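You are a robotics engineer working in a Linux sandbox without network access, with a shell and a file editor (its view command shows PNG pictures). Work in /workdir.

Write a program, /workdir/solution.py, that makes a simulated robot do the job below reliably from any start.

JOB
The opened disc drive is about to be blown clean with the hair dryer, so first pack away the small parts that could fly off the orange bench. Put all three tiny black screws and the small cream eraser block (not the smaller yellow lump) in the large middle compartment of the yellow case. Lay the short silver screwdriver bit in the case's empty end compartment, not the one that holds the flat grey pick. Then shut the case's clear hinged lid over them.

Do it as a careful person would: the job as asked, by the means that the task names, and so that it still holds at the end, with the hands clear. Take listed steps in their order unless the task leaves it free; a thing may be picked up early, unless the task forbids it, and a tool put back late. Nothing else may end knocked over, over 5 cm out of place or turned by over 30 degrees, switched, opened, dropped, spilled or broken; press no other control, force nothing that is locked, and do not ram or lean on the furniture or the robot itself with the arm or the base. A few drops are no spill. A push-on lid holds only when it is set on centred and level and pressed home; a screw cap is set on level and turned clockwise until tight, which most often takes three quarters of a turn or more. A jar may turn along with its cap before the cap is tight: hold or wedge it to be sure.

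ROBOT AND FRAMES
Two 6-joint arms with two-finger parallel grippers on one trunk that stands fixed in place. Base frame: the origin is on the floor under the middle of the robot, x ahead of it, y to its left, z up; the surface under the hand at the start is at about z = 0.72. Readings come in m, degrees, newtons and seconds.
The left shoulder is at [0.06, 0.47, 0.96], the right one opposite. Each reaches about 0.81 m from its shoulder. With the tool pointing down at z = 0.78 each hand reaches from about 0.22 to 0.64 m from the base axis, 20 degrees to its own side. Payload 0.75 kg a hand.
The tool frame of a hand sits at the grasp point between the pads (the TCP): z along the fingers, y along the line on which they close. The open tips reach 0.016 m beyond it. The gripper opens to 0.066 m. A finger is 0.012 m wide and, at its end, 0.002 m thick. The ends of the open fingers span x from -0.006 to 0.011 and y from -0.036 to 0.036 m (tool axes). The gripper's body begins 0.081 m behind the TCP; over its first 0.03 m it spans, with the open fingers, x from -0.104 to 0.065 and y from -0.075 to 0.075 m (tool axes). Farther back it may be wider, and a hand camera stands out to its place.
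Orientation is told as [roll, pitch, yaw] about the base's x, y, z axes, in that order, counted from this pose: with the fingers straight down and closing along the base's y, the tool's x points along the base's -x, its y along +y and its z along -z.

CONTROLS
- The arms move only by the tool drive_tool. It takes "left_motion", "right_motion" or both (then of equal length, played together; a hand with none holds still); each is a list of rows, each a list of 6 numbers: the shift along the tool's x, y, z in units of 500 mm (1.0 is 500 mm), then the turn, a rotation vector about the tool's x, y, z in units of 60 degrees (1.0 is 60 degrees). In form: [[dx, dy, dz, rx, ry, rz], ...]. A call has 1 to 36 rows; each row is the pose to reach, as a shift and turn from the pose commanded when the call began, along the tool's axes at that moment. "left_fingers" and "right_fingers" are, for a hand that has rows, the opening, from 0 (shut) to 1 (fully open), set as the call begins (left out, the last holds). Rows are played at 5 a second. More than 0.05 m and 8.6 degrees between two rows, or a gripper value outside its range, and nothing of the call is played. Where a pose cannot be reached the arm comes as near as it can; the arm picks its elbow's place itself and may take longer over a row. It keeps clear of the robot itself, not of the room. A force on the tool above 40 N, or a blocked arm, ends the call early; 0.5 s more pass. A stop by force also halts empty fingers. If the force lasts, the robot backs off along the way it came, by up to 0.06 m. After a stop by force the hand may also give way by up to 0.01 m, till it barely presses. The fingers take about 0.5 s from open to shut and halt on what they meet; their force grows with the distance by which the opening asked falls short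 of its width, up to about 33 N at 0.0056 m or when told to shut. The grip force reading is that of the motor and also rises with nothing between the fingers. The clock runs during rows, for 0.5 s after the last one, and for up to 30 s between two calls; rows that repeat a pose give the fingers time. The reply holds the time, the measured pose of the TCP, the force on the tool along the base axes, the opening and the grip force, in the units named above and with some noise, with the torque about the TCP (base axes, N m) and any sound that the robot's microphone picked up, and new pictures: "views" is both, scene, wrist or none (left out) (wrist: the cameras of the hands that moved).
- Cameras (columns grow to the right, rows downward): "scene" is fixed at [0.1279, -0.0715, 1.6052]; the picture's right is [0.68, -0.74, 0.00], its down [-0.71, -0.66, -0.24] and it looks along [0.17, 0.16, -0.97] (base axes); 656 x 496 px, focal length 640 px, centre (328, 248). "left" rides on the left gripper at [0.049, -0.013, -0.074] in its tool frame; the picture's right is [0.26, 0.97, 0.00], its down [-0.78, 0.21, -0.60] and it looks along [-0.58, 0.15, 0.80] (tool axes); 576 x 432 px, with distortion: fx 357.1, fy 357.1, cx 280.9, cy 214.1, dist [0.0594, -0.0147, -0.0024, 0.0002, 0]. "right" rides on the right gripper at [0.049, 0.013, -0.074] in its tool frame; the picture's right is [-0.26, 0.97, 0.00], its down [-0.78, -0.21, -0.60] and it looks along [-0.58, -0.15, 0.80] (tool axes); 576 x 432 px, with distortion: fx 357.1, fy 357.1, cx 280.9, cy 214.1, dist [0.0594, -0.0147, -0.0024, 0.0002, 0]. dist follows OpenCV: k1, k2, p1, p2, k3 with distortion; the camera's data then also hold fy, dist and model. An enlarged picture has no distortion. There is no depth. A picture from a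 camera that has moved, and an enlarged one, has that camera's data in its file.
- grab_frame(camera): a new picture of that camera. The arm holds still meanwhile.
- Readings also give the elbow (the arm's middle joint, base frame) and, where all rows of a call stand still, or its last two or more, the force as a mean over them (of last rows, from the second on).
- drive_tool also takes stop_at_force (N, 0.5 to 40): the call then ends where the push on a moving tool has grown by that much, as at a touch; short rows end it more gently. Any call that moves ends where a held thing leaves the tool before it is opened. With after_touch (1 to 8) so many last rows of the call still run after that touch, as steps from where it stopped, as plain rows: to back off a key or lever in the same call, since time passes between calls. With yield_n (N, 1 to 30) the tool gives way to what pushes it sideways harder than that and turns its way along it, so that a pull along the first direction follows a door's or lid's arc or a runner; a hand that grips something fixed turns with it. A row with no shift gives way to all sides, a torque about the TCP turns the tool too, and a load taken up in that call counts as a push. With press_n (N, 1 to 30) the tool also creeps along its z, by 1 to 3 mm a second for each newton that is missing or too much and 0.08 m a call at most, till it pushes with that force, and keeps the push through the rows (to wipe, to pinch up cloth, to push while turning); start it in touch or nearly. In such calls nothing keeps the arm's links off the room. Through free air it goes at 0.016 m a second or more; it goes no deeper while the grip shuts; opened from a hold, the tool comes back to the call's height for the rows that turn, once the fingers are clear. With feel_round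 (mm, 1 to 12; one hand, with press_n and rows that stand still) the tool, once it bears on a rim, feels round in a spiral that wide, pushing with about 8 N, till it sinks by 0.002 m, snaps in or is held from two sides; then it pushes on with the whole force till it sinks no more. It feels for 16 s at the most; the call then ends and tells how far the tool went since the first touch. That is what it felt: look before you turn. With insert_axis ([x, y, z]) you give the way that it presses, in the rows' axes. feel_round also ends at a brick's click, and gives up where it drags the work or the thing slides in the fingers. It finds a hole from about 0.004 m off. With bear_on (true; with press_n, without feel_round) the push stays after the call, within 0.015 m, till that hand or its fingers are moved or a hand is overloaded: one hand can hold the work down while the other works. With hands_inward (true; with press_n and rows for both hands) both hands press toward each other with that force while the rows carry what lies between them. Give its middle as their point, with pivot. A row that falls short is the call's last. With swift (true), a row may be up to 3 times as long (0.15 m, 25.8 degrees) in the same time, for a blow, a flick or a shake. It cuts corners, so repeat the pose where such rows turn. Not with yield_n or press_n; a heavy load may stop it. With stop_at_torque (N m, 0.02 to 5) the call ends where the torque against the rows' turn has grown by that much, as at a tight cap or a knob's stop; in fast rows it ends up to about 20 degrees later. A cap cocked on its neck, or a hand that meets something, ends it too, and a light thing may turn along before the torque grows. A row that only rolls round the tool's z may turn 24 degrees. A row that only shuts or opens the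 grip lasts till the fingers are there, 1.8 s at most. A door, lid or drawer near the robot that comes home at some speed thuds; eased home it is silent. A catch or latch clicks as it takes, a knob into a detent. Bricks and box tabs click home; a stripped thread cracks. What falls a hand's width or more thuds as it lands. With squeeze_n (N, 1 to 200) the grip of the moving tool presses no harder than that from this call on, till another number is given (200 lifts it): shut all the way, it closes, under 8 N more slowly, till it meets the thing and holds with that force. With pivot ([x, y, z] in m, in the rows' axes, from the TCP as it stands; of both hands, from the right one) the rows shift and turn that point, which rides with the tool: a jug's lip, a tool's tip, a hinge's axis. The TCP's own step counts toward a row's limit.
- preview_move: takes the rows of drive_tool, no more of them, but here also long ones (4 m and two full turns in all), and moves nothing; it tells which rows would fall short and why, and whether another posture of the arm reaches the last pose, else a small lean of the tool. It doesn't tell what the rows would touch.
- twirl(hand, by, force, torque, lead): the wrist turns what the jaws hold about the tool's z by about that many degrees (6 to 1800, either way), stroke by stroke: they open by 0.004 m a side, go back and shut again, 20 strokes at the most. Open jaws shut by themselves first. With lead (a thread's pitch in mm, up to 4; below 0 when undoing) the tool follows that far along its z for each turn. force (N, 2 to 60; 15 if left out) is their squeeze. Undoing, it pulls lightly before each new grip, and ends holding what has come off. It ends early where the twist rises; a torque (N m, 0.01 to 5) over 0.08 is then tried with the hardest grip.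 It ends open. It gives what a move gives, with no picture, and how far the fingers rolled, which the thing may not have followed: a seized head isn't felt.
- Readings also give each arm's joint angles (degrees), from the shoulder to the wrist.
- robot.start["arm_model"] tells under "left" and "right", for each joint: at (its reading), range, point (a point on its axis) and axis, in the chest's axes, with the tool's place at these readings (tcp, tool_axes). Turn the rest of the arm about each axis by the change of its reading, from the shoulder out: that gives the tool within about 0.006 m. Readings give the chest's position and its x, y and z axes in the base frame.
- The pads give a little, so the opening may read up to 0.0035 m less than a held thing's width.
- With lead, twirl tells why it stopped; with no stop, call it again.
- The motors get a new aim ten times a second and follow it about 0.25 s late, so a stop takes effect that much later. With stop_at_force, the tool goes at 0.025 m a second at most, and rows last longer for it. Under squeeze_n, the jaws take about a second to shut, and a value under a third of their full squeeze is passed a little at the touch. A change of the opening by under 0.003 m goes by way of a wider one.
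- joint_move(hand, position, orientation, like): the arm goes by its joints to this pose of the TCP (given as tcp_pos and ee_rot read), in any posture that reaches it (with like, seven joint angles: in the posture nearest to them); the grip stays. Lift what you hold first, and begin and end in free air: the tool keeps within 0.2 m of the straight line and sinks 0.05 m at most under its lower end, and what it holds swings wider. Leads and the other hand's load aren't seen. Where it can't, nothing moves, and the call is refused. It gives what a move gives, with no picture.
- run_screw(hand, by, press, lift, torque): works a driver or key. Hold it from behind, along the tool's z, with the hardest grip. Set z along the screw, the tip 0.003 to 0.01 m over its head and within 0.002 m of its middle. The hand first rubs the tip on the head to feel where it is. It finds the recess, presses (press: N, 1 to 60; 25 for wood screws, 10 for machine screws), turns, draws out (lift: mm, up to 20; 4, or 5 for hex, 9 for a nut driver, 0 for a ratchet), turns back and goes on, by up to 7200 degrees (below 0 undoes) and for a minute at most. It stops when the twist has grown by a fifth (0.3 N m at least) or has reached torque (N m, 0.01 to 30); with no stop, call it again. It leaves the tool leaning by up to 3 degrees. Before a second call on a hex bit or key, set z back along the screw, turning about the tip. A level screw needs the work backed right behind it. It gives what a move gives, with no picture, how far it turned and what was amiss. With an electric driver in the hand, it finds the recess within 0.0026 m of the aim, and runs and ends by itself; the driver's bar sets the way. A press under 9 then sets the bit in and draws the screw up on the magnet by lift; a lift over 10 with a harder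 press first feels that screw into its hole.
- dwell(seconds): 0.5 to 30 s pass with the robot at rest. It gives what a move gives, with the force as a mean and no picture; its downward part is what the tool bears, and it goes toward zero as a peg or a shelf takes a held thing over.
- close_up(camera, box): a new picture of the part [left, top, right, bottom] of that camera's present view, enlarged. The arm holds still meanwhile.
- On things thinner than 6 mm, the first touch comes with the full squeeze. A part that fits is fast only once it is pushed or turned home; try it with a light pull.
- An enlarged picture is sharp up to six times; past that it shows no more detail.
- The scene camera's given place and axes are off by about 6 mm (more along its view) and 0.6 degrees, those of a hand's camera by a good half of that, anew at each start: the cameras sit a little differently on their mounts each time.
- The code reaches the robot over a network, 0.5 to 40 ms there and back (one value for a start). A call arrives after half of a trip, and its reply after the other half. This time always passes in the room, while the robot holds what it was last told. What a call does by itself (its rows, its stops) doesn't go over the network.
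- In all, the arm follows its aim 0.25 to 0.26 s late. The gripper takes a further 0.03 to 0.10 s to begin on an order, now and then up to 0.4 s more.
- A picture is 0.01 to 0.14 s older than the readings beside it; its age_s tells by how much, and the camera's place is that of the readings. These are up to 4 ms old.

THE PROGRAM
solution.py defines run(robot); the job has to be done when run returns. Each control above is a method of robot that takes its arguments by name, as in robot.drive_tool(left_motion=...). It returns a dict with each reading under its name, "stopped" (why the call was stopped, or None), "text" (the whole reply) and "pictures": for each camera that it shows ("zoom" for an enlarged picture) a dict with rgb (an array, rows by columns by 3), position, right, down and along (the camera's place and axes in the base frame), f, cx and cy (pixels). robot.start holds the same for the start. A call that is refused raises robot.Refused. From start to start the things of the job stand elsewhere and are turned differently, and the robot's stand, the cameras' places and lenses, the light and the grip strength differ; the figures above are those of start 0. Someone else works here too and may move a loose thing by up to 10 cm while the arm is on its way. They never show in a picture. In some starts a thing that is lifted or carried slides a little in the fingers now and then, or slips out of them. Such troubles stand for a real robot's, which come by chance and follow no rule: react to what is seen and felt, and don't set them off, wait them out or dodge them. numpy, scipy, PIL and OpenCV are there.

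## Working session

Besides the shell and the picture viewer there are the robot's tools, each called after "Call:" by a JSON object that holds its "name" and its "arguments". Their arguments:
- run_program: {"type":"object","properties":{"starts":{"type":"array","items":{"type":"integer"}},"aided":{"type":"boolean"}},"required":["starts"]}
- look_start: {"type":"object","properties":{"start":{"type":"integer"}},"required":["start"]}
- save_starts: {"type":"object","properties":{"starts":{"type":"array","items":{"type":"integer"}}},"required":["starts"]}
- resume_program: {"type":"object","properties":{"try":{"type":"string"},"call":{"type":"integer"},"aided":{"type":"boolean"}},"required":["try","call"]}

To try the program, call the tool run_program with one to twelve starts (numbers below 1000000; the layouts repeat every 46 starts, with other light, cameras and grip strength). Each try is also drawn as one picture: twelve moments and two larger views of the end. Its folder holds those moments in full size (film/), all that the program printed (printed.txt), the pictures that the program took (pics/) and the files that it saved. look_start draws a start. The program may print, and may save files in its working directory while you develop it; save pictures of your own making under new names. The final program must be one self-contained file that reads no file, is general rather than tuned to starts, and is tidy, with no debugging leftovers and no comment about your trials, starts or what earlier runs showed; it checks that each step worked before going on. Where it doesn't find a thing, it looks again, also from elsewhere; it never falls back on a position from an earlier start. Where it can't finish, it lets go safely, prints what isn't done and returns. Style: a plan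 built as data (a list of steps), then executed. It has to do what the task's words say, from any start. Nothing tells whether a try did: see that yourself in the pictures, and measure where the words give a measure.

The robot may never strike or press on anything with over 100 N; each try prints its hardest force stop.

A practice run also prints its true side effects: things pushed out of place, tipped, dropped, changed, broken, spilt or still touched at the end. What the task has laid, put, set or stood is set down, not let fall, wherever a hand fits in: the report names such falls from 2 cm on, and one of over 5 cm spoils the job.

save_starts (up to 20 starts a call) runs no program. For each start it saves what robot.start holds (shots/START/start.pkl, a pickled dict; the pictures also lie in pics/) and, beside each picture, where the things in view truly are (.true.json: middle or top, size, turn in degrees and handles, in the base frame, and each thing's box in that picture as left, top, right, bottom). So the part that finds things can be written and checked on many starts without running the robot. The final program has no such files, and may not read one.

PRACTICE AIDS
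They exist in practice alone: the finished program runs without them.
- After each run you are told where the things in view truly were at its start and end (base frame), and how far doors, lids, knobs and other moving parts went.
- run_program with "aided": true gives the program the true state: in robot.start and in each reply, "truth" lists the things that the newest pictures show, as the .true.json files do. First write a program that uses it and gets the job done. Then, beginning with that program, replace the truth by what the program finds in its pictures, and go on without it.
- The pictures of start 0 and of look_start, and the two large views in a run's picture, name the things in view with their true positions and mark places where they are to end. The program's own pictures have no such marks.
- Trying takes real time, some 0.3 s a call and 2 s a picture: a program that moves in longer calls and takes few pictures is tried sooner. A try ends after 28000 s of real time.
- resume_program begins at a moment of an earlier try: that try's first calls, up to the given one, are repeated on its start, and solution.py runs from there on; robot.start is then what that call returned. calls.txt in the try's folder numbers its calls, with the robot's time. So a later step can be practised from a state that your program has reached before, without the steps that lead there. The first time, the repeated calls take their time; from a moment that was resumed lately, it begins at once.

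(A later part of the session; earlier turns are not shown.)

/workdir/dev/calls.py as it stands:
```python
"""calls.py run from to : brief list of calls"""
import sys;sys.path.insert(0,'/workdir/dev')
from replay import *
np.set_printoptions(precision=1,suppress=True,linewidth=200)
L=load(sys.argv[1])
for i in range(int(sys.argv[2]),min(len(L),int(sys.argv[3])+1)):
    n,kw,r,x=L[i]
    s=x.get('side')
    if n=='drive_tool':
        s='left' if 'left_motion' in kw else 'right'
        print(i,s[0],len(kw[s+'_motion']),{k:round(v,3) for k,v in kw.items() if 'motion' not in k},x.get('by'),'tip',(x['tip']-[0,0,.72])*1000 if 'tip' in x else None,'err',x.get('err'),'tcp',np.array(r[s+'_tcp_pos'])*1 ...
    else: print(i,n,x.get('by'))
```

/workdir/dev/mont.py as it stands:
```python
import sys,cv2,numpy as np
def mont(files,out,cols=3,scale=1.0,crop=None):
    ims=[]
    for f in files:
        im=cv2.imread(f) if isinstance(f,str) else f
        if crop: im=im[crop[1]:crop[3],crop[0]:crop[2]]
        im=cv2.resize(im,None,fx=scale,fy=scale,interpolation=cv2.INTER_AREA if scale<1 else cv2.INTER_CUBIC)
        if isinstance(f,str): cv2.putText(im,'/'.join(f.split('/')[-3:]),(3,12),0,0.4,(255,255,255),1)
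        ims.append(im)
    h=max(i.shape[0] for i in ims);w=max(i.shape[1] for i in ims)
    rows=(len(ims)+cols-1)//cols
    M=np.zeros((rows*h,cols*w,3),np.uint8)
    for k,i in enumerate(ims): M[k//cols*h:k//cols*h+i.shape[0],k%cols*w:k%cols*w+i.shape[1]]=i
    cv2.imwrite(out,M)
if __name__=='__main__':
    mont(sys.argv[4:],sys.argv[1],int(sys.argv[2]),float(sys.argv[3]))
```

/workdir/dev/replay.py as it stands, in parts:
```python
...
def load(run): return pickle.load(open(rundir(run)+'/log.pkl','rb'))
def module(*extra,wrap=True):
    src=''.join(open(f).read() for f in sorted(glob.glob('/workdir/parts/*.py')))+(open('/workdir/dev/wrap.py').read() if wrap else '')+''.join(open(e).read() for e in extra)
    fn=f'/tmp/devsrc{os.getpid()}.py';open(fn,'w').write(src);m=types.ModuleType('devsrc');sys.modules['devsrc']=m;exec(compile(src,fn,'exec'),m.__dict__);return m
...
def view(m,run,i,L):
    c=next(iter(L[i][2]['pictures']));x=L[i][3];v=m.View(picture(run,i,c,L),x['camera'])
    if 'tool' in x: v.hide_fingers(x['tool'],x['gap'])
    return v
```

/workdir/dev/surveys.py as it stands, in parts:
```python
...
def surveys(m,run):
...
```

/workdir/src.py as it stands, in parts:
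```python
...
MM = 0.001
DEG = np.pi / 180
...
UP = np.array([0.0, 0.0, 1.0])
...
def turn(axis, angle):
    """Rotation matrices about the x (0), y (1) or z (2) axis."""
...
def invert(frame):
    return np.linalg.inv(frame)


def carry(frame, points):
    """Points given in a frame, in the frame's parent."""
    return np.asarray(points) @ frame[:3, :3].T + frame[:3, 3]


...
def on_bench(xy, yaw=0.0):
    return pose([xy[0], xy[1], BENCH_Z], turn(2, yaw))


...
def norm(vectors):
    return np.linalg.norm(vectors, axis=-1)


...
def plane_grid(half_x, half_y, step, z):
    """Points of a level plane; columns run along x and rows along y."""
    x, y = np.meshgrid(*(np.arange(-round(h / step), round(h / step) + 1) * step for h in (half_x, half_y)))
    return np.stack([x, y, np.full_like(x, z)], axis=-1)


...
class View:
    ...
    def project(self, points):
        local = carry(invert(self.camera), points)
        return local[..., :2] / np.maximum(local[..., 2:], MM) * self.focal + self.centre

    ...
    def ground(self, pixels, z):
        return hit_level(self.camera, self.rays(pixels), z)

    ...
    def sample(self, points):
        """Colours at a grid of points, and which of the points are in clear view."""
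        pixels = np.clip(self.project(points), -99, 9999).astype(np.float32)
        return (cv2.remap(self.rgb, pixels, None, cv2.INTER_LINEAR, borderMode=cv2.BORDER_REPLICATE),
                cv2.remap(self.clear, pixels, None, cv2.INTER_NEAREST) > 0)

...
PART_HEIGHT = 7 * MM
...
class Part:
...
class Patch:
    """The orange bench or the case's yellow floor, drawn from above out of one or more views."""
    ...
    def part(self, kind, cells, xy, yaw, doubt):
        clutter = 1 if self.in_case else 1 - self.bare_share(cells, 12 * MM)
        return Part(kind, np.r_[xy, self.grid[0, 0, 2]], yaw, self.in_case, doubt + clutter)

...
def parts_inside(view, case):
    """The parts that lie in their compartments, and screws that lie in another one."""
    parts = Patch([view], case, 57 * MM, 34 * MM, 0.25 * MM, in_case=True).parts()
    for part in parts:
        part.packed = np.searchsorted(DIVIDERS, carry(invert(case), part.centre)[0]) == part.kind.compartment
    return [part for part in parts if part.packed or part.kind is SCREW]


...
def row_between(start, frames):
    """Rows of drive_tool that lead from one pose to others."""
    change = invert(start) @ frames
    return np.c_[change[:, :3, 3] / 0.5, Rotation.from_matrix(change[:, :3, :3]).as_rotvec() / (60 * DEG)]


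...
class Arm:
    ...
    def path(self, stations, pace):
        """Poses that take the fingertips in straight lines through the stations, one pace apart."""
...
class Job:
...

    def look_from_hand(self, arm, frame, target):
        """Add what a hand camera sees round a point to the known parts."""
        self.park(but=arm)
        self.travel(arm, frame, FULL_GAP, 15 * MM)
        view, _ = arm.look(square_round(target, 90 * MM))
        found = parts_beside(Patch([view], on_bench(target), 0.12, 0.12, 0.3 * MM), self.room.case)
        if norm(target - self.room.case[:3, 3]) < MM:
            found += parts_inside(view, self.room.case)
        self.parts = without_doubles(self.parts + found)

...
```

```bash
cd /workdir; for r in runs/017*; do echo $r; grep -E "TRY|TROUBLE|Trace|Error" $r/dev.txt | cut -d' ' -f2- | cut -c1-260 | uniq | head -45; done
```

```text
runs/017_start0
TRY empty [(3.5, 4.2, 0.1), (3, 2.2, 0.1), (2.5, 2.6, 0.1), (2, 2.6, 0.0), (1.7, 1.3, 0.1), (1.4, 0.6, 0.0), (1.1, 0.0, 26.2), (0.8, 0.0, 25.8), (2, 1.9, 0.0), (1.7, 1.9, 0.0), (1.4, 1.9, 0.1), (1.1, 0.0, 25.8)]
TRY 78 A lean 0 10 n 1 at [ 3.7 -0.8] [ 4.2 -1.6] h 4.6 fl 2.2 [(1.0, 33.6), (1.0, 33.2)]
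TRY 93 C lean 0 10 n 3 at [3.3 0. ] [ 2.8 -0.2] h 3.2 fl 2.6 [(1.6, 6.3), (1.6, 7.0)]
TRY 112 F lean 0 0 n 5 at [3.4 0.3] [3.3 0.6] h 4.3 fl 2.3 [(1.9, 2.7), (1.9, 2.5)]
TRY 129 G lean -10 10 n 3 at [ 4.1 -1.1] [ 3.2 -1.7] h 4.8 fl 2.5 [(1.9, 0.0), (1.9, 0.0)]
TROUBLE the screw is not where it was seen
TRY 160 C lean 10 10 n 1 at [ 2.2 -0.3] [ 2.9 -1.2] h 2.1 fl 3.1 [(1.0, 33.3), (1.0, 32.7)]
TRY 178 F lean 10 10 n 4 at [ 2.4 -0.3] [ 2.8 -0.1] h 3.2 fl 3.1 [(1.9, 0.0), (1.9, 0.0)]
TRY 198 G lean 10 0 n 6 at [2.  0.3] [3.5 0.5] h 5.3 fl 2.9 [(0.0, 0.1), (0.0, 0.0)]
TRY 227 A lean 0 0 n 2 at [ 3.7 -0.1] [3.8 0.7] h 3.9 fl 1.0 [(1.0, 32.9), (1.0, 32.6)]
TRY 245 C lean -10 10 n 4 at [ 2.4 -0.1] [3.2 0.1] h 3.3 fl 1.3 [(1.6, 6.5), (1.6, 6.6)]
TRY 259 F lean 0 0 n 1 at [2.9 0.4] [2.9 0.7] h 4.7 fl 1.0 [(1.9, 2.3), (1.9, 2.8)]
TRY 273 G lean 0 0 n 1 at [3.  0.2] [4.  1.2] h 4.1 fl 0.8 [(1.9, 2.3), (1.9, 2.8)]
TRY 287 A lean 0 10 n 1 at [ 3.1 -1.2] [ 4.2 -1.2] h 4.5 fl 0.9 [(1.0, 32.8), (1.0, 33.1)]
TRY 301 C lean 20 0 n 1 at [2.  0.1] [2.2 0. ] h 4.4 fl 0.8 [(1.6, 6.6), (1.6, 6.4)]
TRY 315 F lean 20 0 n 1 at [ 2.6 -0. ] [3.  0.4] h 3.9 fl 0.8 [(1.9, 2.0), (1.9, 2.9)]
TRY 329 G lean 20 -10 n 1 at [1.5 0.9] [3.1 0.7] h 5.9 fl 1.0 [(1.9, 3.9), (1.9, 3.3)]
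TRY 343 A lean 0 0 n 1 at [3.4 0. ] [2.7 0.5] h 4.3 fl 0.8 [(1.0, 32.8), (1.0, 32.5)]
TROUBLE the left arm stopped: stopped in row 1 (left hand): the force on the tool passed its limit at 40 N (the readings are from after the stop); the commanded pose is now the measured one
TRY 386 F lean 10 -10 n 4 at [3.4 0.5] [-1.   1.3] h 2.3 fl 0.9 [(1.9, 0.2), (1.9, 2.8)]
TROUBLE the left arm stopped: stopped in row 3 (left hand): the held thing left the tool; the commanded pose is now the measured one
TRY 400 G lean 10 10 n 1 at [ 2. -1.] [ 2.8 -0.8] h 5.9 fl 0.9 [(1.6, 7.3), (1.9, 0.1)]
TROUBLE the screw is not where it was seen
TRY 431 C lean 10 0 n 1 at [ 2.7 -0. ] [3.  0.8] h 3.5 fl 0.8 [(0.3, 13.8), (0.3, 13.5)]
TRY 446 F lean 0 0 n 2 at [2.9 0.4] [3.  0.1] h 4.3 fl 0.6 [(0.6, 0.0), (0.6, 0.2)]
TRY 460 G lean 20 0 n 1 at [2.5 0.4] [ 2.7 -0.4] h 4.3 fl 0.8 [(1.9, 0.0), (1.9, 0.1)]
TRY 477 A lean -10 -10 n 3 at [2.9 0.9] [2.7 0.7] h 3.8 fl 1.0 [(0.0, 0.0), (0.0, 0.1)]
TRY 506 C lean 10 0 n 2 at [2.  0.1] [ 2.8 -0.8] h 5.2 fl 2.9 [(0.0, 0.1), (0.0, 0.2)]
TRY 535 F lean -10 -10 n 2 at [3.9 0.7] [4.7 1. ] h 4.4 fl 1.3 [(1.9, 0.0), (1.9, 0.1)]
TRY 554 G lean 0 10 n 5 at [ 2.8 -0.6] [2.9 0.8] h 4.5 fl 1.0 [(1.9, 0.0), (1.9, 0.1)]
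TRY 570 A lean 10 -10 n 3 at [2.4 0.9] [3.2 0.6] h 4.8 fl 1.2 [(0.0, 0.0), (0.0, 0.1)]
TRY 598 C lean 10 0 n 1 at [ 3.1 -0.4] [3.5 0.7] h 4.2 fl 0.7 [(0.0, 5.5), (0.0, 6.0)]
TRY 628 F lean 10 0 n 3 at [3.3 0.3] [3.2 0.5] h 3.1 fl 0.5 [(2.2, 0.0), (2.2, 0.1)]
TRY 642 G lean 10 -10 n 1 at [2.4 0.9] [2.3 1. ] h 4.4 fl 0.9 [(1.9, 0.1), (1.9, 0.0)]
runs/017_start2
TRY empty [(3.5, 3.6, 0.1), (3, 3.6, 0.1), (2.5, 3.0, 0.1), (2, 1.8, 0.1), (1.7, 1.5, 0.1), (1.4, 1.2, 0.0), (1.1, 0.0, 16.4), (0.8, 0.0, 18.6), (2, 2.1, 0.1), (1.7, 2.1, 0.0), (1.4, 2.1, 0.0), (1.1, 0.0, 18.2)]
TRY 78 A lean 0 0 n 3 at [ 3.  -0.3] [3.3 0. ] h 3.3 fl 1.3 [(1.2, 14.2), (1.2, 13.7)]
TRY 93 C lean -20 -10 n 1 at [4.1 0.3] [4.1 1. ] h 3.8 fl 1.8 [(1.8, 5.7), (1.8, 6.1)]
TRY 107 F lean 10 0 n 1 at [ 2.6 -0.2] [ 1.9 -0.1] h 3.5 fl 1.3 [(2.1, 1.2), (2.1, 1.0)]
TRY 122 G lean 20 0 n 1 at [2.2 0.1] [1.7 0.2] h 3.2 fl 1.4 [(1.8, 2.9), (1.8, 2.6)]
TRY 138 A lean -20 -10 n 2 at [4.8 0.2] [4.4 1.4] h 4.2 fl 1.7 [(1.2, 14.3), (1.2, 14.5)]
TRY 154 C lean 0 -10 n 3 at [2.7 0.5] [2.7 0.7] h 4.7 fl 1.4 [(1.8, 6.1), (1.8, 5.8)]
TRY 172 F lean 10 0 n 4 at [ 2.6 -0.4] [ 3.3 -0.5] h 4.7 fl 1.3 [(2.1, 1.6), (2.1, 1.5)]
TROUBLE the left arm stopped: stopped in row 1 (left hand): the force on the tool passed its limit at 40 N (the readings are from after the stop); the commanded pose is now the measured one
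TRY 213 A lean 25 0 n 2 at [ 1.9 -0.1] [ 1.6 -0.1] h 3.2 fl 2.1 [(1.2, 14.4), (1.2, 14.7)]
TRY 227 C lean 25 0 n 1 at [ 1.5 -0.2] [ 1.  -0.3] h 2.7 fl 2.2 [(1.8, 6.0), (1.8, 5.9)]
TRY 241 F lean 25 0 n 1 at [1.3 0.3] [ 0.9 -0.2] h 2.9 fl 1.9 [(2.1, 1.5), (2.1, 0.9)]
TRY 256 G lean 25 0 n 2 at [1.4 0.1] [1.3 0.6] h 4.0 fl 2.0 [(1.8, 3.8), (1.8, 2.7)]
TRY 270 A lean 25 0 n 1 at [ 1.9 -0.2] [ 1.2 -0.4] h 3.4 fl 2.1 [(1.2, 14.3), (1.2, 14.4)]
TRY 288 C lean 25 0 n 4 at [ 1.2 -0.5] [ 1.5 -0.5] h 2.8 fl 1.9 [(1.8, 6.5), (1.8, 6.1)]
TRY 304 F lean 25 0 n 2 at [ 1.  -0.4] [ 1.3 -0.5] h 3.7 fl 2.1 [(2.1, 1.6), (2.1, 1.2)]
TRY 319 G lean 25 0 n 2 at [1.1 0. ] [ 0.1 -1.4] h 3.6 fl 2.1 [(1.8, 3.1), (1.8, 3.0)]
TRY 334 A lean 25 0 n 2 at [ 1.2 -0.2] [ 1.  -0.2] h 3.3 fl 2.2 [(1.2, 14.6), (1.2, 14.4)]
TRY 349 C lean 25 0 n 2 at [2.  0.6] [1.4 0.4] h 3.3 fl 2.1 [(1.5, 10.1), (1.5, 10.2)]
TRY 363 F lean 25 0 n 1 at [ 1.7 -0.3] [ 1.5 -0.6] h 2.4 fl 2.0 [(1.8, 2.3), (1.8, 2.0)]
TRY 380 G lean 25 0 n 4 at [ 0.3 -0.9] [-1.1 -1. ] h 6.2 fl 1.8 [(2.4, 0.0), (2.4, 0.0)]
TRY 394 A lean 25 0 n 1 at [ 2.  -0.3] [1.4 0.4] h 2.3 fl 2.1 [(1.2, 14.2), (1.2, 13.6)]
TRY 411 C lean 25 0 n 4 at [ 1.9 -0.4] [2.1 0.9] h 4.3 fl 1.9 [(1.8, 5.9), (1.8, 5.9)]
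TRY 427 F lean 25 0 n 3 at [ 1.1 -0.3] [1.7 0.7] h 4.5 fl 2.1 [(2.1, 1.5), (2.1, 1.7)]
TRY 444 G lean 25 0 n 4 at [ 1.1 -0.9] [ 0.9 -0.5] h 3.7 fl 1.8 [(1.8, 2.0), (1.8, 2.7)]
TRY 458 A lean 25 0 n 1 at [ 1.7 -0.3] [ 0.6 -0.7] h 3.4 fl 2.0 [(1.2, 14.6), (1.2, 14.4)]
TRY 472 C lean 25 0 n 1 at [ 2.1 -0.3] [ 1.5 -0.5] h 3.4 fl 1.8 [(1.8, 5.5), (1.8, 5.9)]
TRY 486 F lean 25 0 n 1 at [2.  0.2] [ 1.4 -0.6] h 3.0 fl 1.8 [(2.1, 1.6), (2.1, 1.6)]
TRY 503 G lean 25 0 n 4 at [ 1.4 -0.8] [ 1.7 -0.4] h 2.4 fl 1.9 [(2.4, 0.1), (2.4, 0.0)]
TRY 517 A lean 25 0 n 1 at [1.5 0.2] [1.2 0.3] h 3.0 fl 1.9 [(1.2, 14.2), (1.2, 13.9)]
TRY 533 C lean 25 0 n 3 at [1.1 0. ] [ 0.2 -0.3] h 3.5 fl 2.0 [(1.5, 10.2), (1.5, 9.7)]
TRY 548 F lean 25 0 n 2 at [1.5 0.4] [ 1.5 -0.3] h 4.2 fl 2.1 [(1.8, 2.1), (1.8, 2.5)]
TRY 565 G lean 25 0 n 4 at [0.5 0.1] [1.2 0.3] h 5.7 fl 1.9 [(1.8, 2.9), (1.8, 3.3)]
```

```bash
cd /workdir; RAW=1 python3 dev/show.py '017_start0' 6 0.45 trial; for r in 017_start0 017_start2; do n=$(grep "passed its limit" runs/$r/dev.txt | head -1 | cut -d' ' -f1); python3 dev/calls.py $r $((n-3)) $((n+1)) | cut -c1-190; done
```

```text
30
357 l 2 {} move/trial tip [307.7 230.4   5.3] err [ 0.7 -0.2  0.8] tcp [305.7 229.8 739.9] F [ 8.7 -9.1 -8.5] gap 16.0 0.1  
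358 l 2 {} move/trial tip [307.6 230.4   5.4] err [ 0.6 -0.2  0.9] tcp [305.6 229.8 740. ] F [ 7.4 -8.2 -8. ] gap 16.0 0.1  
359 close_up trial
360 l 6 {'squeeze_n': 5, 'left_fingers': 0.0} None tip None err None tcp [306.8 229.4 742. ] F [ 1.9 -3.2 -0.1] gap 1.9 0.1 stopped in row 1 (left hand): the force on the tool passed its lim
361 l 11 {} move/travel tip [307.2 231.9 131.1] err [-1.7  2.  -3.9] tcp [303.2 228.7 864.6] F [ 0.4 -1.4 -7.8] gap 1.9 0.1  
188 l 2 {} move/trial tip [321.3 139.2   5.7] err [1.4 0.  0.7] tcp [328.8 134.3 741.4] F [ 1.  -1.9 -7.9] gap 15.9 0.0  
189 l 2 {} move/trial tip [319.3 140.3   4.9] err [-0.5  1.1 -0.1] tcp [326.9 135.4 740.6] F [ 10.1 -11.8  -9.1] gap 15.9 0.1  
190 close_up trial
191 l 6 {'squeeze_n': 5, 'left_fingers': 0.021} None tip None err None tcp [327.  133.6 745.5] F [ 2.5 -2.6  0.9] gap 0.0 0.1 stopped in row 1 (left hand): the force on the tool passed its l
192 l 11 {} move/travel tip [317.4 140.6 128.7] err [-2.1  2.3 -6.3] tcp [326.3 136.4 864.5] F [  0.1   1.2 -10.2] gap 0.0 0.1  
```

View /workdir/view/a.png

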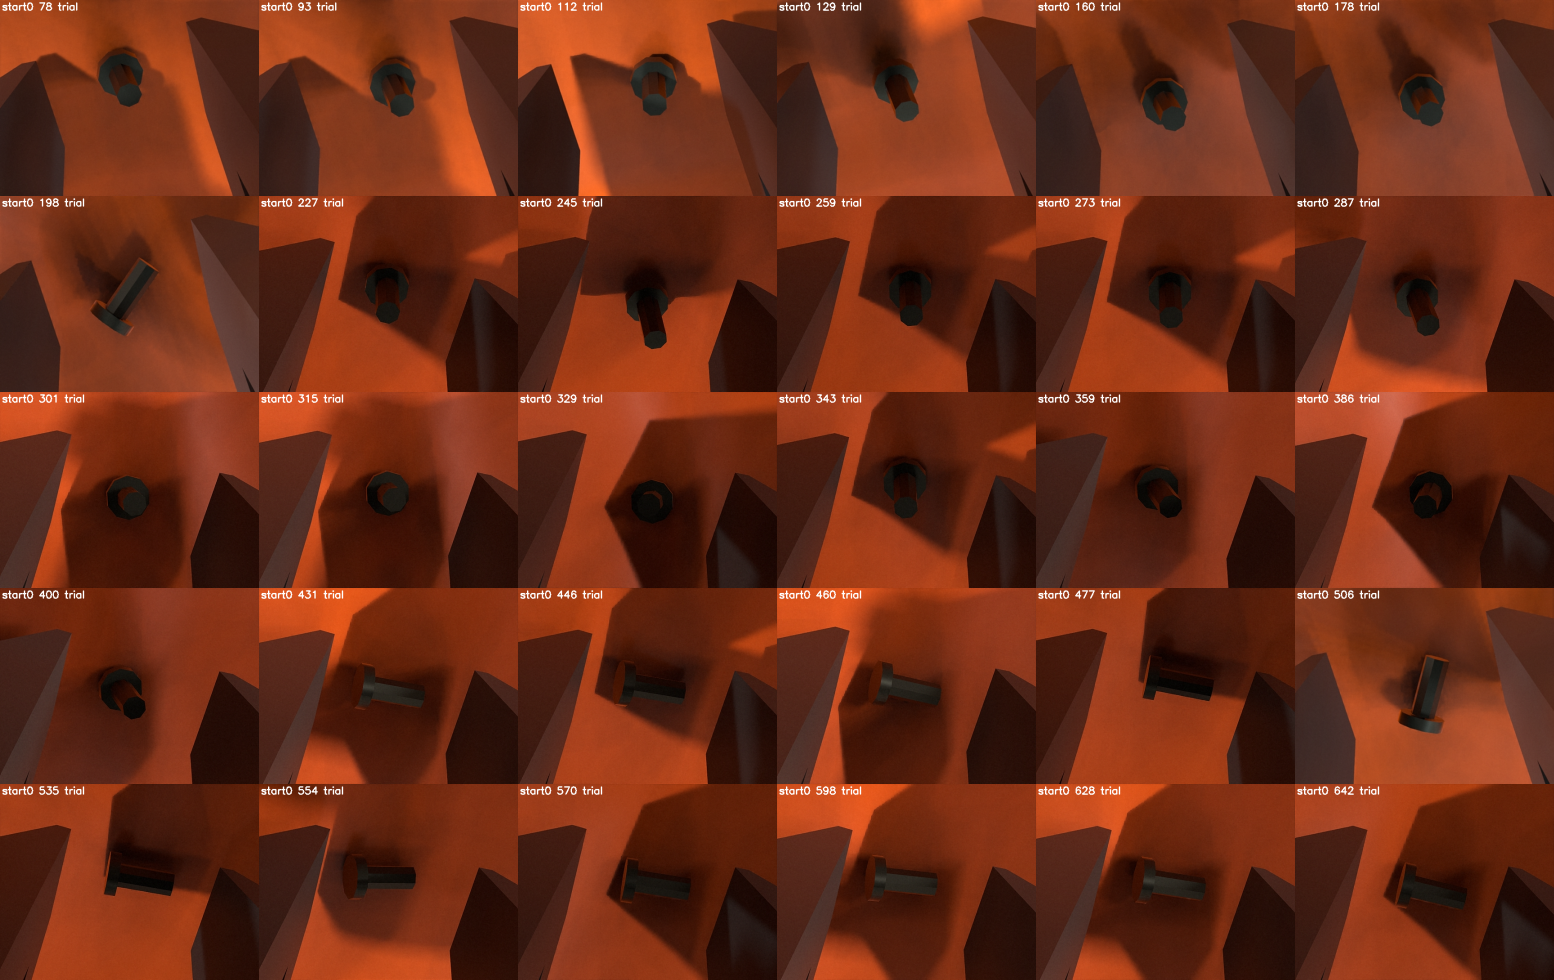

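```bash
cd /workdir && grep -E "survey" runs/017_start0/dev.txt | cut -c1-170 | head -8;  grep -E "survey" runs/017_start2/dev.txt | cut -c1-170 | head -4; python3 - <<'E'
import sys;sys.path.insert(0,'dev')
from replay import *
np.set_printoptions(precision=2,suppress=True)
for run,i in (('017_start0',360),('017_start2',191),('017_start0',130),('017_start0',387)):
    L=load(run);print(L[i][2]['text'][:260].replace('\n',' | '));print(L[i-1][3]['tool'][:3,:3][2], L[i][2]['clock']-L[i-2][2]['clock'])
L=load('017_start2')
print([(L[i][1].get('squeeze_n'),round(L[i][2]['clock']-L[i-2][2]['clock'],1)) for i in range(60,len(L)) if L[i][0]=='drive_tool' and L[i-1][3].get('by')=='trial' and L[i-1][0]=='close_up'])
E
```

```text
13 survey [380.17 -71.01] -0.1 lid 110 s(283,-142|0.19) s(274,7|0.17) s(312,223|0.18) b(236,58|0.00) e(306,94|0.02)
149 survey [380.18 -70.84] -0.2 lid 110 s(274,7|0.17) s(312,223|0.18) b(236,58|0.00) e(306,94|0.02)
216 survey [380.17 -70.84] -0.2 lid 110 s(312,223|0.18) b(236,58|0.00) e(306,94|0.02)
373 survey [380.15 -70.9 ] -0.2 lid 110 s(309,231|0.22) b(236,58|0.00) e(306,94|0.02)
421 survey [380.16 -70.91] -0.2 lid 110 s(264,3|0.21) s(320,249|0.20) b(236,58|0.00) e(306,94|0.02)
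495 survey [380.17 -70.92] -0.2 lid 110 s(264,3|0.21) s(326,256|0.19) b(236,58|0.00) e(306,94|0.02)
524 survey [380.17 -70.86] -0.2 lid 110 s(326,256|0.20) b(236,58|0.00) e(306,94|0.02)
588 survey [380.17 -70.88] -0.2 lid 110 s(327,257|0.19) b(236,58|0.00) e(306,94|0.02)
11 survey [452.33  10.24] 45.2 lid 109 s(569,-85|0.13) s(218,44|0.24) s(322,136|0.27) b(366,22|0.00) e(343,153|0.02)
202 survey [452.35  10.26] 45.2 lid 109 s(569,-85|0.12) s(218,44|0.23) s(319,137|0.25) b(366,22|0.00) e(343,153|0.02)
clock: 475.3 | left_tcp_pos: [0.3068, 0.2294, 0.742] | left_ee_rot: [7.7, 9.9, -38.2] | left_force: [1.9, -3.2, -0.1] | left_mean force: [6.35, -6.88, -7.12] | left_ft_torque: [0.31, 0.12, -0.05] | left_finger_gap: 0.0019 | left_finger_force: 0.1 | left_joint angles: [47.7, 3
[ 0.17  0.17 -0.97] 1.1999999999999886
clock: 277.3 | left_tcp_pos: [0.327, 0.1336, 0.7455] | left_ee_rot: [0.5, -10.4, -61.1] | left_force: [2.5, -2.6, 0.9] | left_mean force: [6.12, -7.32, -9.0] | left_ft_torque: [0.19, 0.23, 0.04] | left_finger_gap: 0.0 | left_finger_force: 0.1 | left_joint angles: [51.0, 32.6,
[-0.17 -0.   -0.99] 1.6000000000000227
clock: 190.5 | left_tcp_pos: [0.272, 0.3935, 0.9798] | left_ee_rot: [-5.4, 1.1, 3.4] | left_force: [-0.1, -0.7, -0.5] | left_mean force: [0.52, -0.2, -0.13] | left_ft_torque: [-0.01, -0.02, 0.06] | left_finger_gap: 0.0659 | left_finger_force: 0.1 | left_joint angles: [15.0, -
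[-0.17  0.18 -0.97] 2.5999999999999943
clock: 502.2 | left_tcp_pos: [0.3119, 0.2325, 0.7408] | left_ee_rot: [-13.0, 10.3, -41.2] | left_force: [-3.0, 3.6, 1.6] | left_mean force: [3.29, -1.68, 0.78] | left_ft_torque: [-0.17, -0.25, 0.14] | left_finger_gap: 0.0019 | left_finger_force: 0.2 | left_joint angles: [36.4
[ 0.17 -0.17 -0.97] 2.5
[(14, 2.1), (5, 2.1), (200, 1.9), (5, 2.7), (14, 2.0), (5, 2.2), (200, 1.9), (5, 1.6), (14, 2.0), (5, 2.3), (200, 1.8), (5, 2.1), (14, 2.1), (5, 2.2), (200, 1.9), (5, 2.2), (14, 1.9), (5, 2.4), (200, 2.1), (5, 2.4), (14, 2.3), (5, 2.1), (200, 1.7), (5, 2.7), (14, 2.0), (5, 2.2), (200, 1.8), (5, 2.3), (14, 2.1), (5, 2.4), (200, 1.9), (5, 2.6)]
```

```bash
cd /workdir && cat > dev/ps.py <<'E'

def screw_shape(lying, yaw):
    """Points round the head and round the shank of a screw that stands on its head or lies on its side."""
    ring = turn(2, np.arange(12) * 30 * DEG)[:, 0]
    shape = np.array([np.vstack([ring * radius + UP * z for z in ends])
                      for radius, ends in DIMS]) * MM
    if lying:
        shape = (shape - UP * 2.5 * MM) @ (turn(2, yaw) @ turn(1, 100 * DEG)).T
    return shape - UP * (shape[..., 2].min() + PART_HEIGHT / 2)


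def match_screw(view, part):
    patch = Patch([view], on_bench(part.centre), 12 * MM, 12 * MM, 0.125 * MM, part.in_case)
    bare = np.median(patch.tint[patch.clear])
    dark = (np.clip((0.8 - patch.tint / bare) / 0.5, 0, 1) * patch.clear).astype(np.float32)
    fits = []
    for lying, yaw in [(False, 0.0), *((True, yaw) for yaw in np.arange(0, 360, 10) * DEG)]:
        outline = np.zeros((153, 153), np.uint8)
        for points in view.ground(view.project(part.centre + screw_shape(lying, yaw)), part.centre[2]):
            cv2.fillConvexPoly(outline, cv2.convexHull(np.rint((points - part.centre)[:, :2] / patch.step + 76).astype(np.int32)), 1)
        _, score, _, place = cv2.minMaxLoc(cv2.matchTemplate(dark, outline.astype(np.float32), cv2.TM_CCOEFF_NORMED))
        fits.append((score, lying, yaw, patch.grid[place[1] + 76, place[0] + 76]))
    return fits, dark
E
cat > dev/t_ps.py <<'E'
import sys;sys.path.insert(0,'/workdir/dev')
from replay import *
from mont import mont
m=module('/workdir/dev/ps.py');data=[]
for run in sorted(glob.glob('/workdir/runs/01[367]*')):
    L=load(run)
    for i,e in enumerate(L):
        if e[3].get('kind')=='screw':
            n=os.path.basename(run);ly=(n=='017_start0' and (180<i<198 or i>420)) or (n=='016_start49' and 85<i<182)
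            data.append((n,i,ly,view(m,run,i,L),m.Part(m.SCREW,e[3]['centre'],0,False,0)))
print(len(data))
for dims in [((2.25,(0,1.2)),(1.15,(1.2,7))),((2.25,(0,1.2)),(1.15,(1.2,6.4))),((2.25,(0,1.2)),(1.15,(1.2,7.6))),((2.25,(0,1.2)),(1.3,(1.2,7)))][::-1]:
    m.DIMS=dims;out=[];ims=[]
    for n,i,ly,v,p in data:
        f,d=m.match_screw(v,p);b=max(f[1:],key=lambda x:x[0]);out.append((ly,f[0][0],b[0]))
        if (b[0]>f[0][0])!=ly or abs(b[0]-f[0][0])<.02:
            im=cv2.cvtColor((d*255).astype(np.uint8),cv2.COLOR_GRAY2BGR);cv2.putText(im,f'{n[2:]} {i} {int(ly)} {f[0][0]:.2f} {b[0]:.2f}',(0,10),0,.35,(0,255,255));ims.append(im)
    o=np.array(out);s=o[o[:,0]==0];l=o[o[:,0]==1]
    print(dims,s[:,1].mean().round(3),l[:,2].mean().round(3),'stand margin',np.sort(s[:,1]-s[:,2])[:8].round(3),'lying margin',np.sort(l[:,2]-l[:,1])[:8].round(3))
if ims: mont(ims,'/workdir/view/a.png',8,1)
print(len(ims))
E
python3 dev/t_ps.py
```

```text
86
((2.25, (0, 1.2)), (1.3, (1.2, 7))) 0.897 0.815 stand margin [0.01 0.01 0.04 0.05 0.05 0.06 0.06 0.07] lying margin [0.11 0.11 0.14 0.14 0.15 0.16 0.16 0.16]
((2.25, (0, 1.2)), (1.15, (1.2, 7.6))) 0.897 0.814 stand margin [-0.    0.    0.04  0.05  0.06  0.06  0.06  0.07] lying margin [0.12 0.13 0.14 0.14 0.15 0.15 0.16 0.17]
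((2.25, (0, 1.2)), (1.15, (1.2, 6.4))) 0.907 0.862 stand margin [0.02 0.02 0.02 0.03 0.03 0.05 0.06 0.06] lying margin [0.16 0.17 0.18 0.18 0.19 0.2  0.21 0.21]
((2.25, (0, 1.2)), (1.15, (1.2, 7))) 0.904 0.841 stand margin [0.02 0.03 0.04 0.04 0.05 0.05 0.05 0.06] lying margin [0.14 0.14 0.16 0.16 0.17 0.18 0.19 0.19]
0
```

```bash
cd /workdir && cat dev/surveys.py; cat > dev/spot.py <<'E'
"""spot.py run:idx:x:y[:half] ... plan view of the scene survey round a point"""
import sys;sys.path.insert(0,'/workdir/dev')
from replay import *
from surveys import surveys
from mont import mont
m=module();ims=[]
for a in sys.argv[1:]:
    run,idx,x,y,*h=a.split(':');h=float(h[0])/1000 if h else .06
    for i,case,views,by in surveys(m,run):
        if i==int(idx):
            k=3 if int(run[:3])>=13 else 2
            g=m.carry(m.on_bench((float(x)/1000,float(y)/1000)),m.plane_grid(h,h,h/200,.0035))
            rgb=np.zeros(g.shape,np.float32)
            for v in views[k:]:
                r,c=v.sample(g);rgb[c]=r[c]
            im=np.ascontiguousarray(rgb[::-1,:,::-1].astype(np.uint8));cv2.putText(im,a,(3,14),0,.5,(255,255,255));ims.append(im)
mont(ims,'/workdir/view/a.png',4,1)
E
python3 dev/spot.py 017_start0:149:283:-142 017_start0:216:264:3 017_start0:421:264:3 $(grep survey runs/013_start87/dev.txt | head -1 | cut -d' ' -f1 | sed 's/.*/013_start87:&:300:0:100/')
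```

```text
"""surveys(run) yields (index, case, views, whole) of each logged survey"""
from replay import *
def surveys(m,run):
    L=load(run);views=[]
    for i,e in enumerate(L):
        x=e[3]
        if 'camera' in x and 'tool' not in x:
            if e[0]=='grab_frame': views=[]
            views.append(i)
        if 'fix' in x:
            V=[]
            for k in views:
                p=picture(run,k,next(iter(L[k][2]['pictures'])),L);V.append(m.View(p,x['fix']@m.camera_of(p)))
            yield i,x['case'],V,[L[k][3].get('by') for k in views]
```

View /workdir/view/a.png

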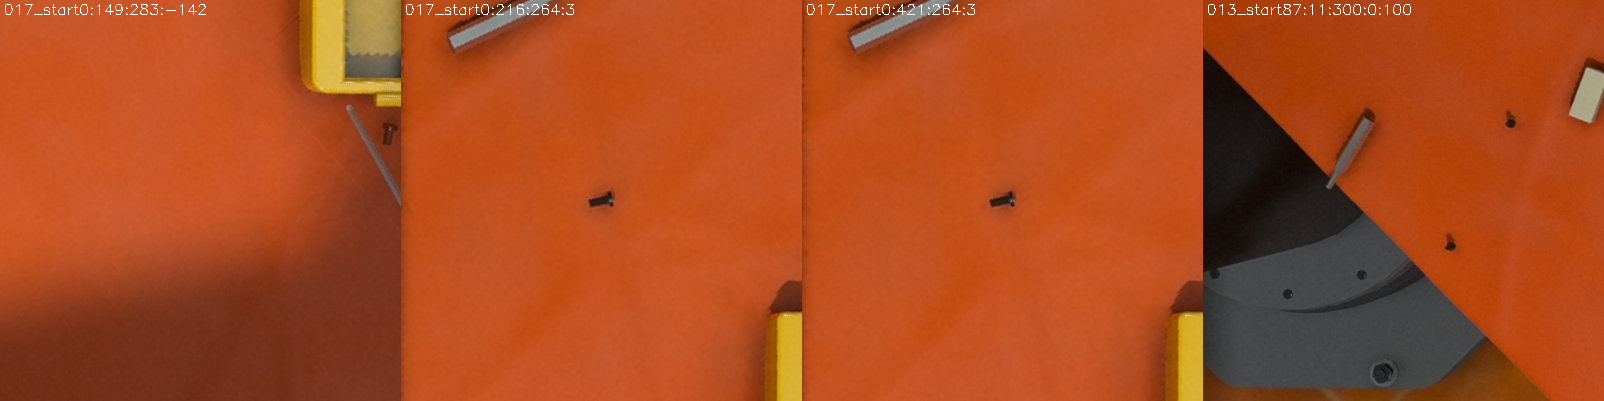

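```bash
cd /workdir && cat > dev/t_in.py <<'E'
import sys;sys.path.insert(0,'/workdir/dev')
from replay import *
from surveys import surveys
from mont import mont
m=module();ims=[]
for run in sorted(glob.glob('/workdir/runs/'+sys.argv[1])):
    L=load(run);last=None;V=[(i,case,views[1]) for i,case,views,by in surveys(m,run)]
    V+=[(i,e[3]['case'],view(m,run,i,L)) for i,e in enumerate(L) if e[3].get('by')=='look_from_hand' and 'tool' in e[3] and m.norm(e[3]['points'].mean(0)-e[3]['case'][:3,3])<.001][:int(sys.argv[2])]
    for i,case,v in V:
        ps=m.parts_inside(v,case);key=[(p.kind.name,p.packed) for p in ps]
        if key==last and 'tool' not in L[i][3]: continue
        last=key
        im=np.ascontiguousarray(v.sample(m.carry(case,m.plane_grid(.066,.04,.00033,.0065)))[0][::-1,:,::-1].astype(np.uint8))
        for p in ps:
            u=m.carry(m.invert(case),p.centre);c=(int((u[0]+.066)/.00033),int((.04-u[1])/.00033));cv2.circle(im,c,16,(255,0,0),1);cv2.putText(im,'%s%.2f'%(p.kind.name[0],p.doubt-1),(c[0]-15,c[1]-18),0,.4,(255,255,255))
        cv2.putText(im,f'{os.path.basename(run)} {i}',(3,12),0,.45,(0,0,255));ims.append(im)
mont(ims,'/workdir/view/a.png',4,1);print(len(ims))
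E
python3 dev/t_in.py '013*' 3
```

```text
19
```

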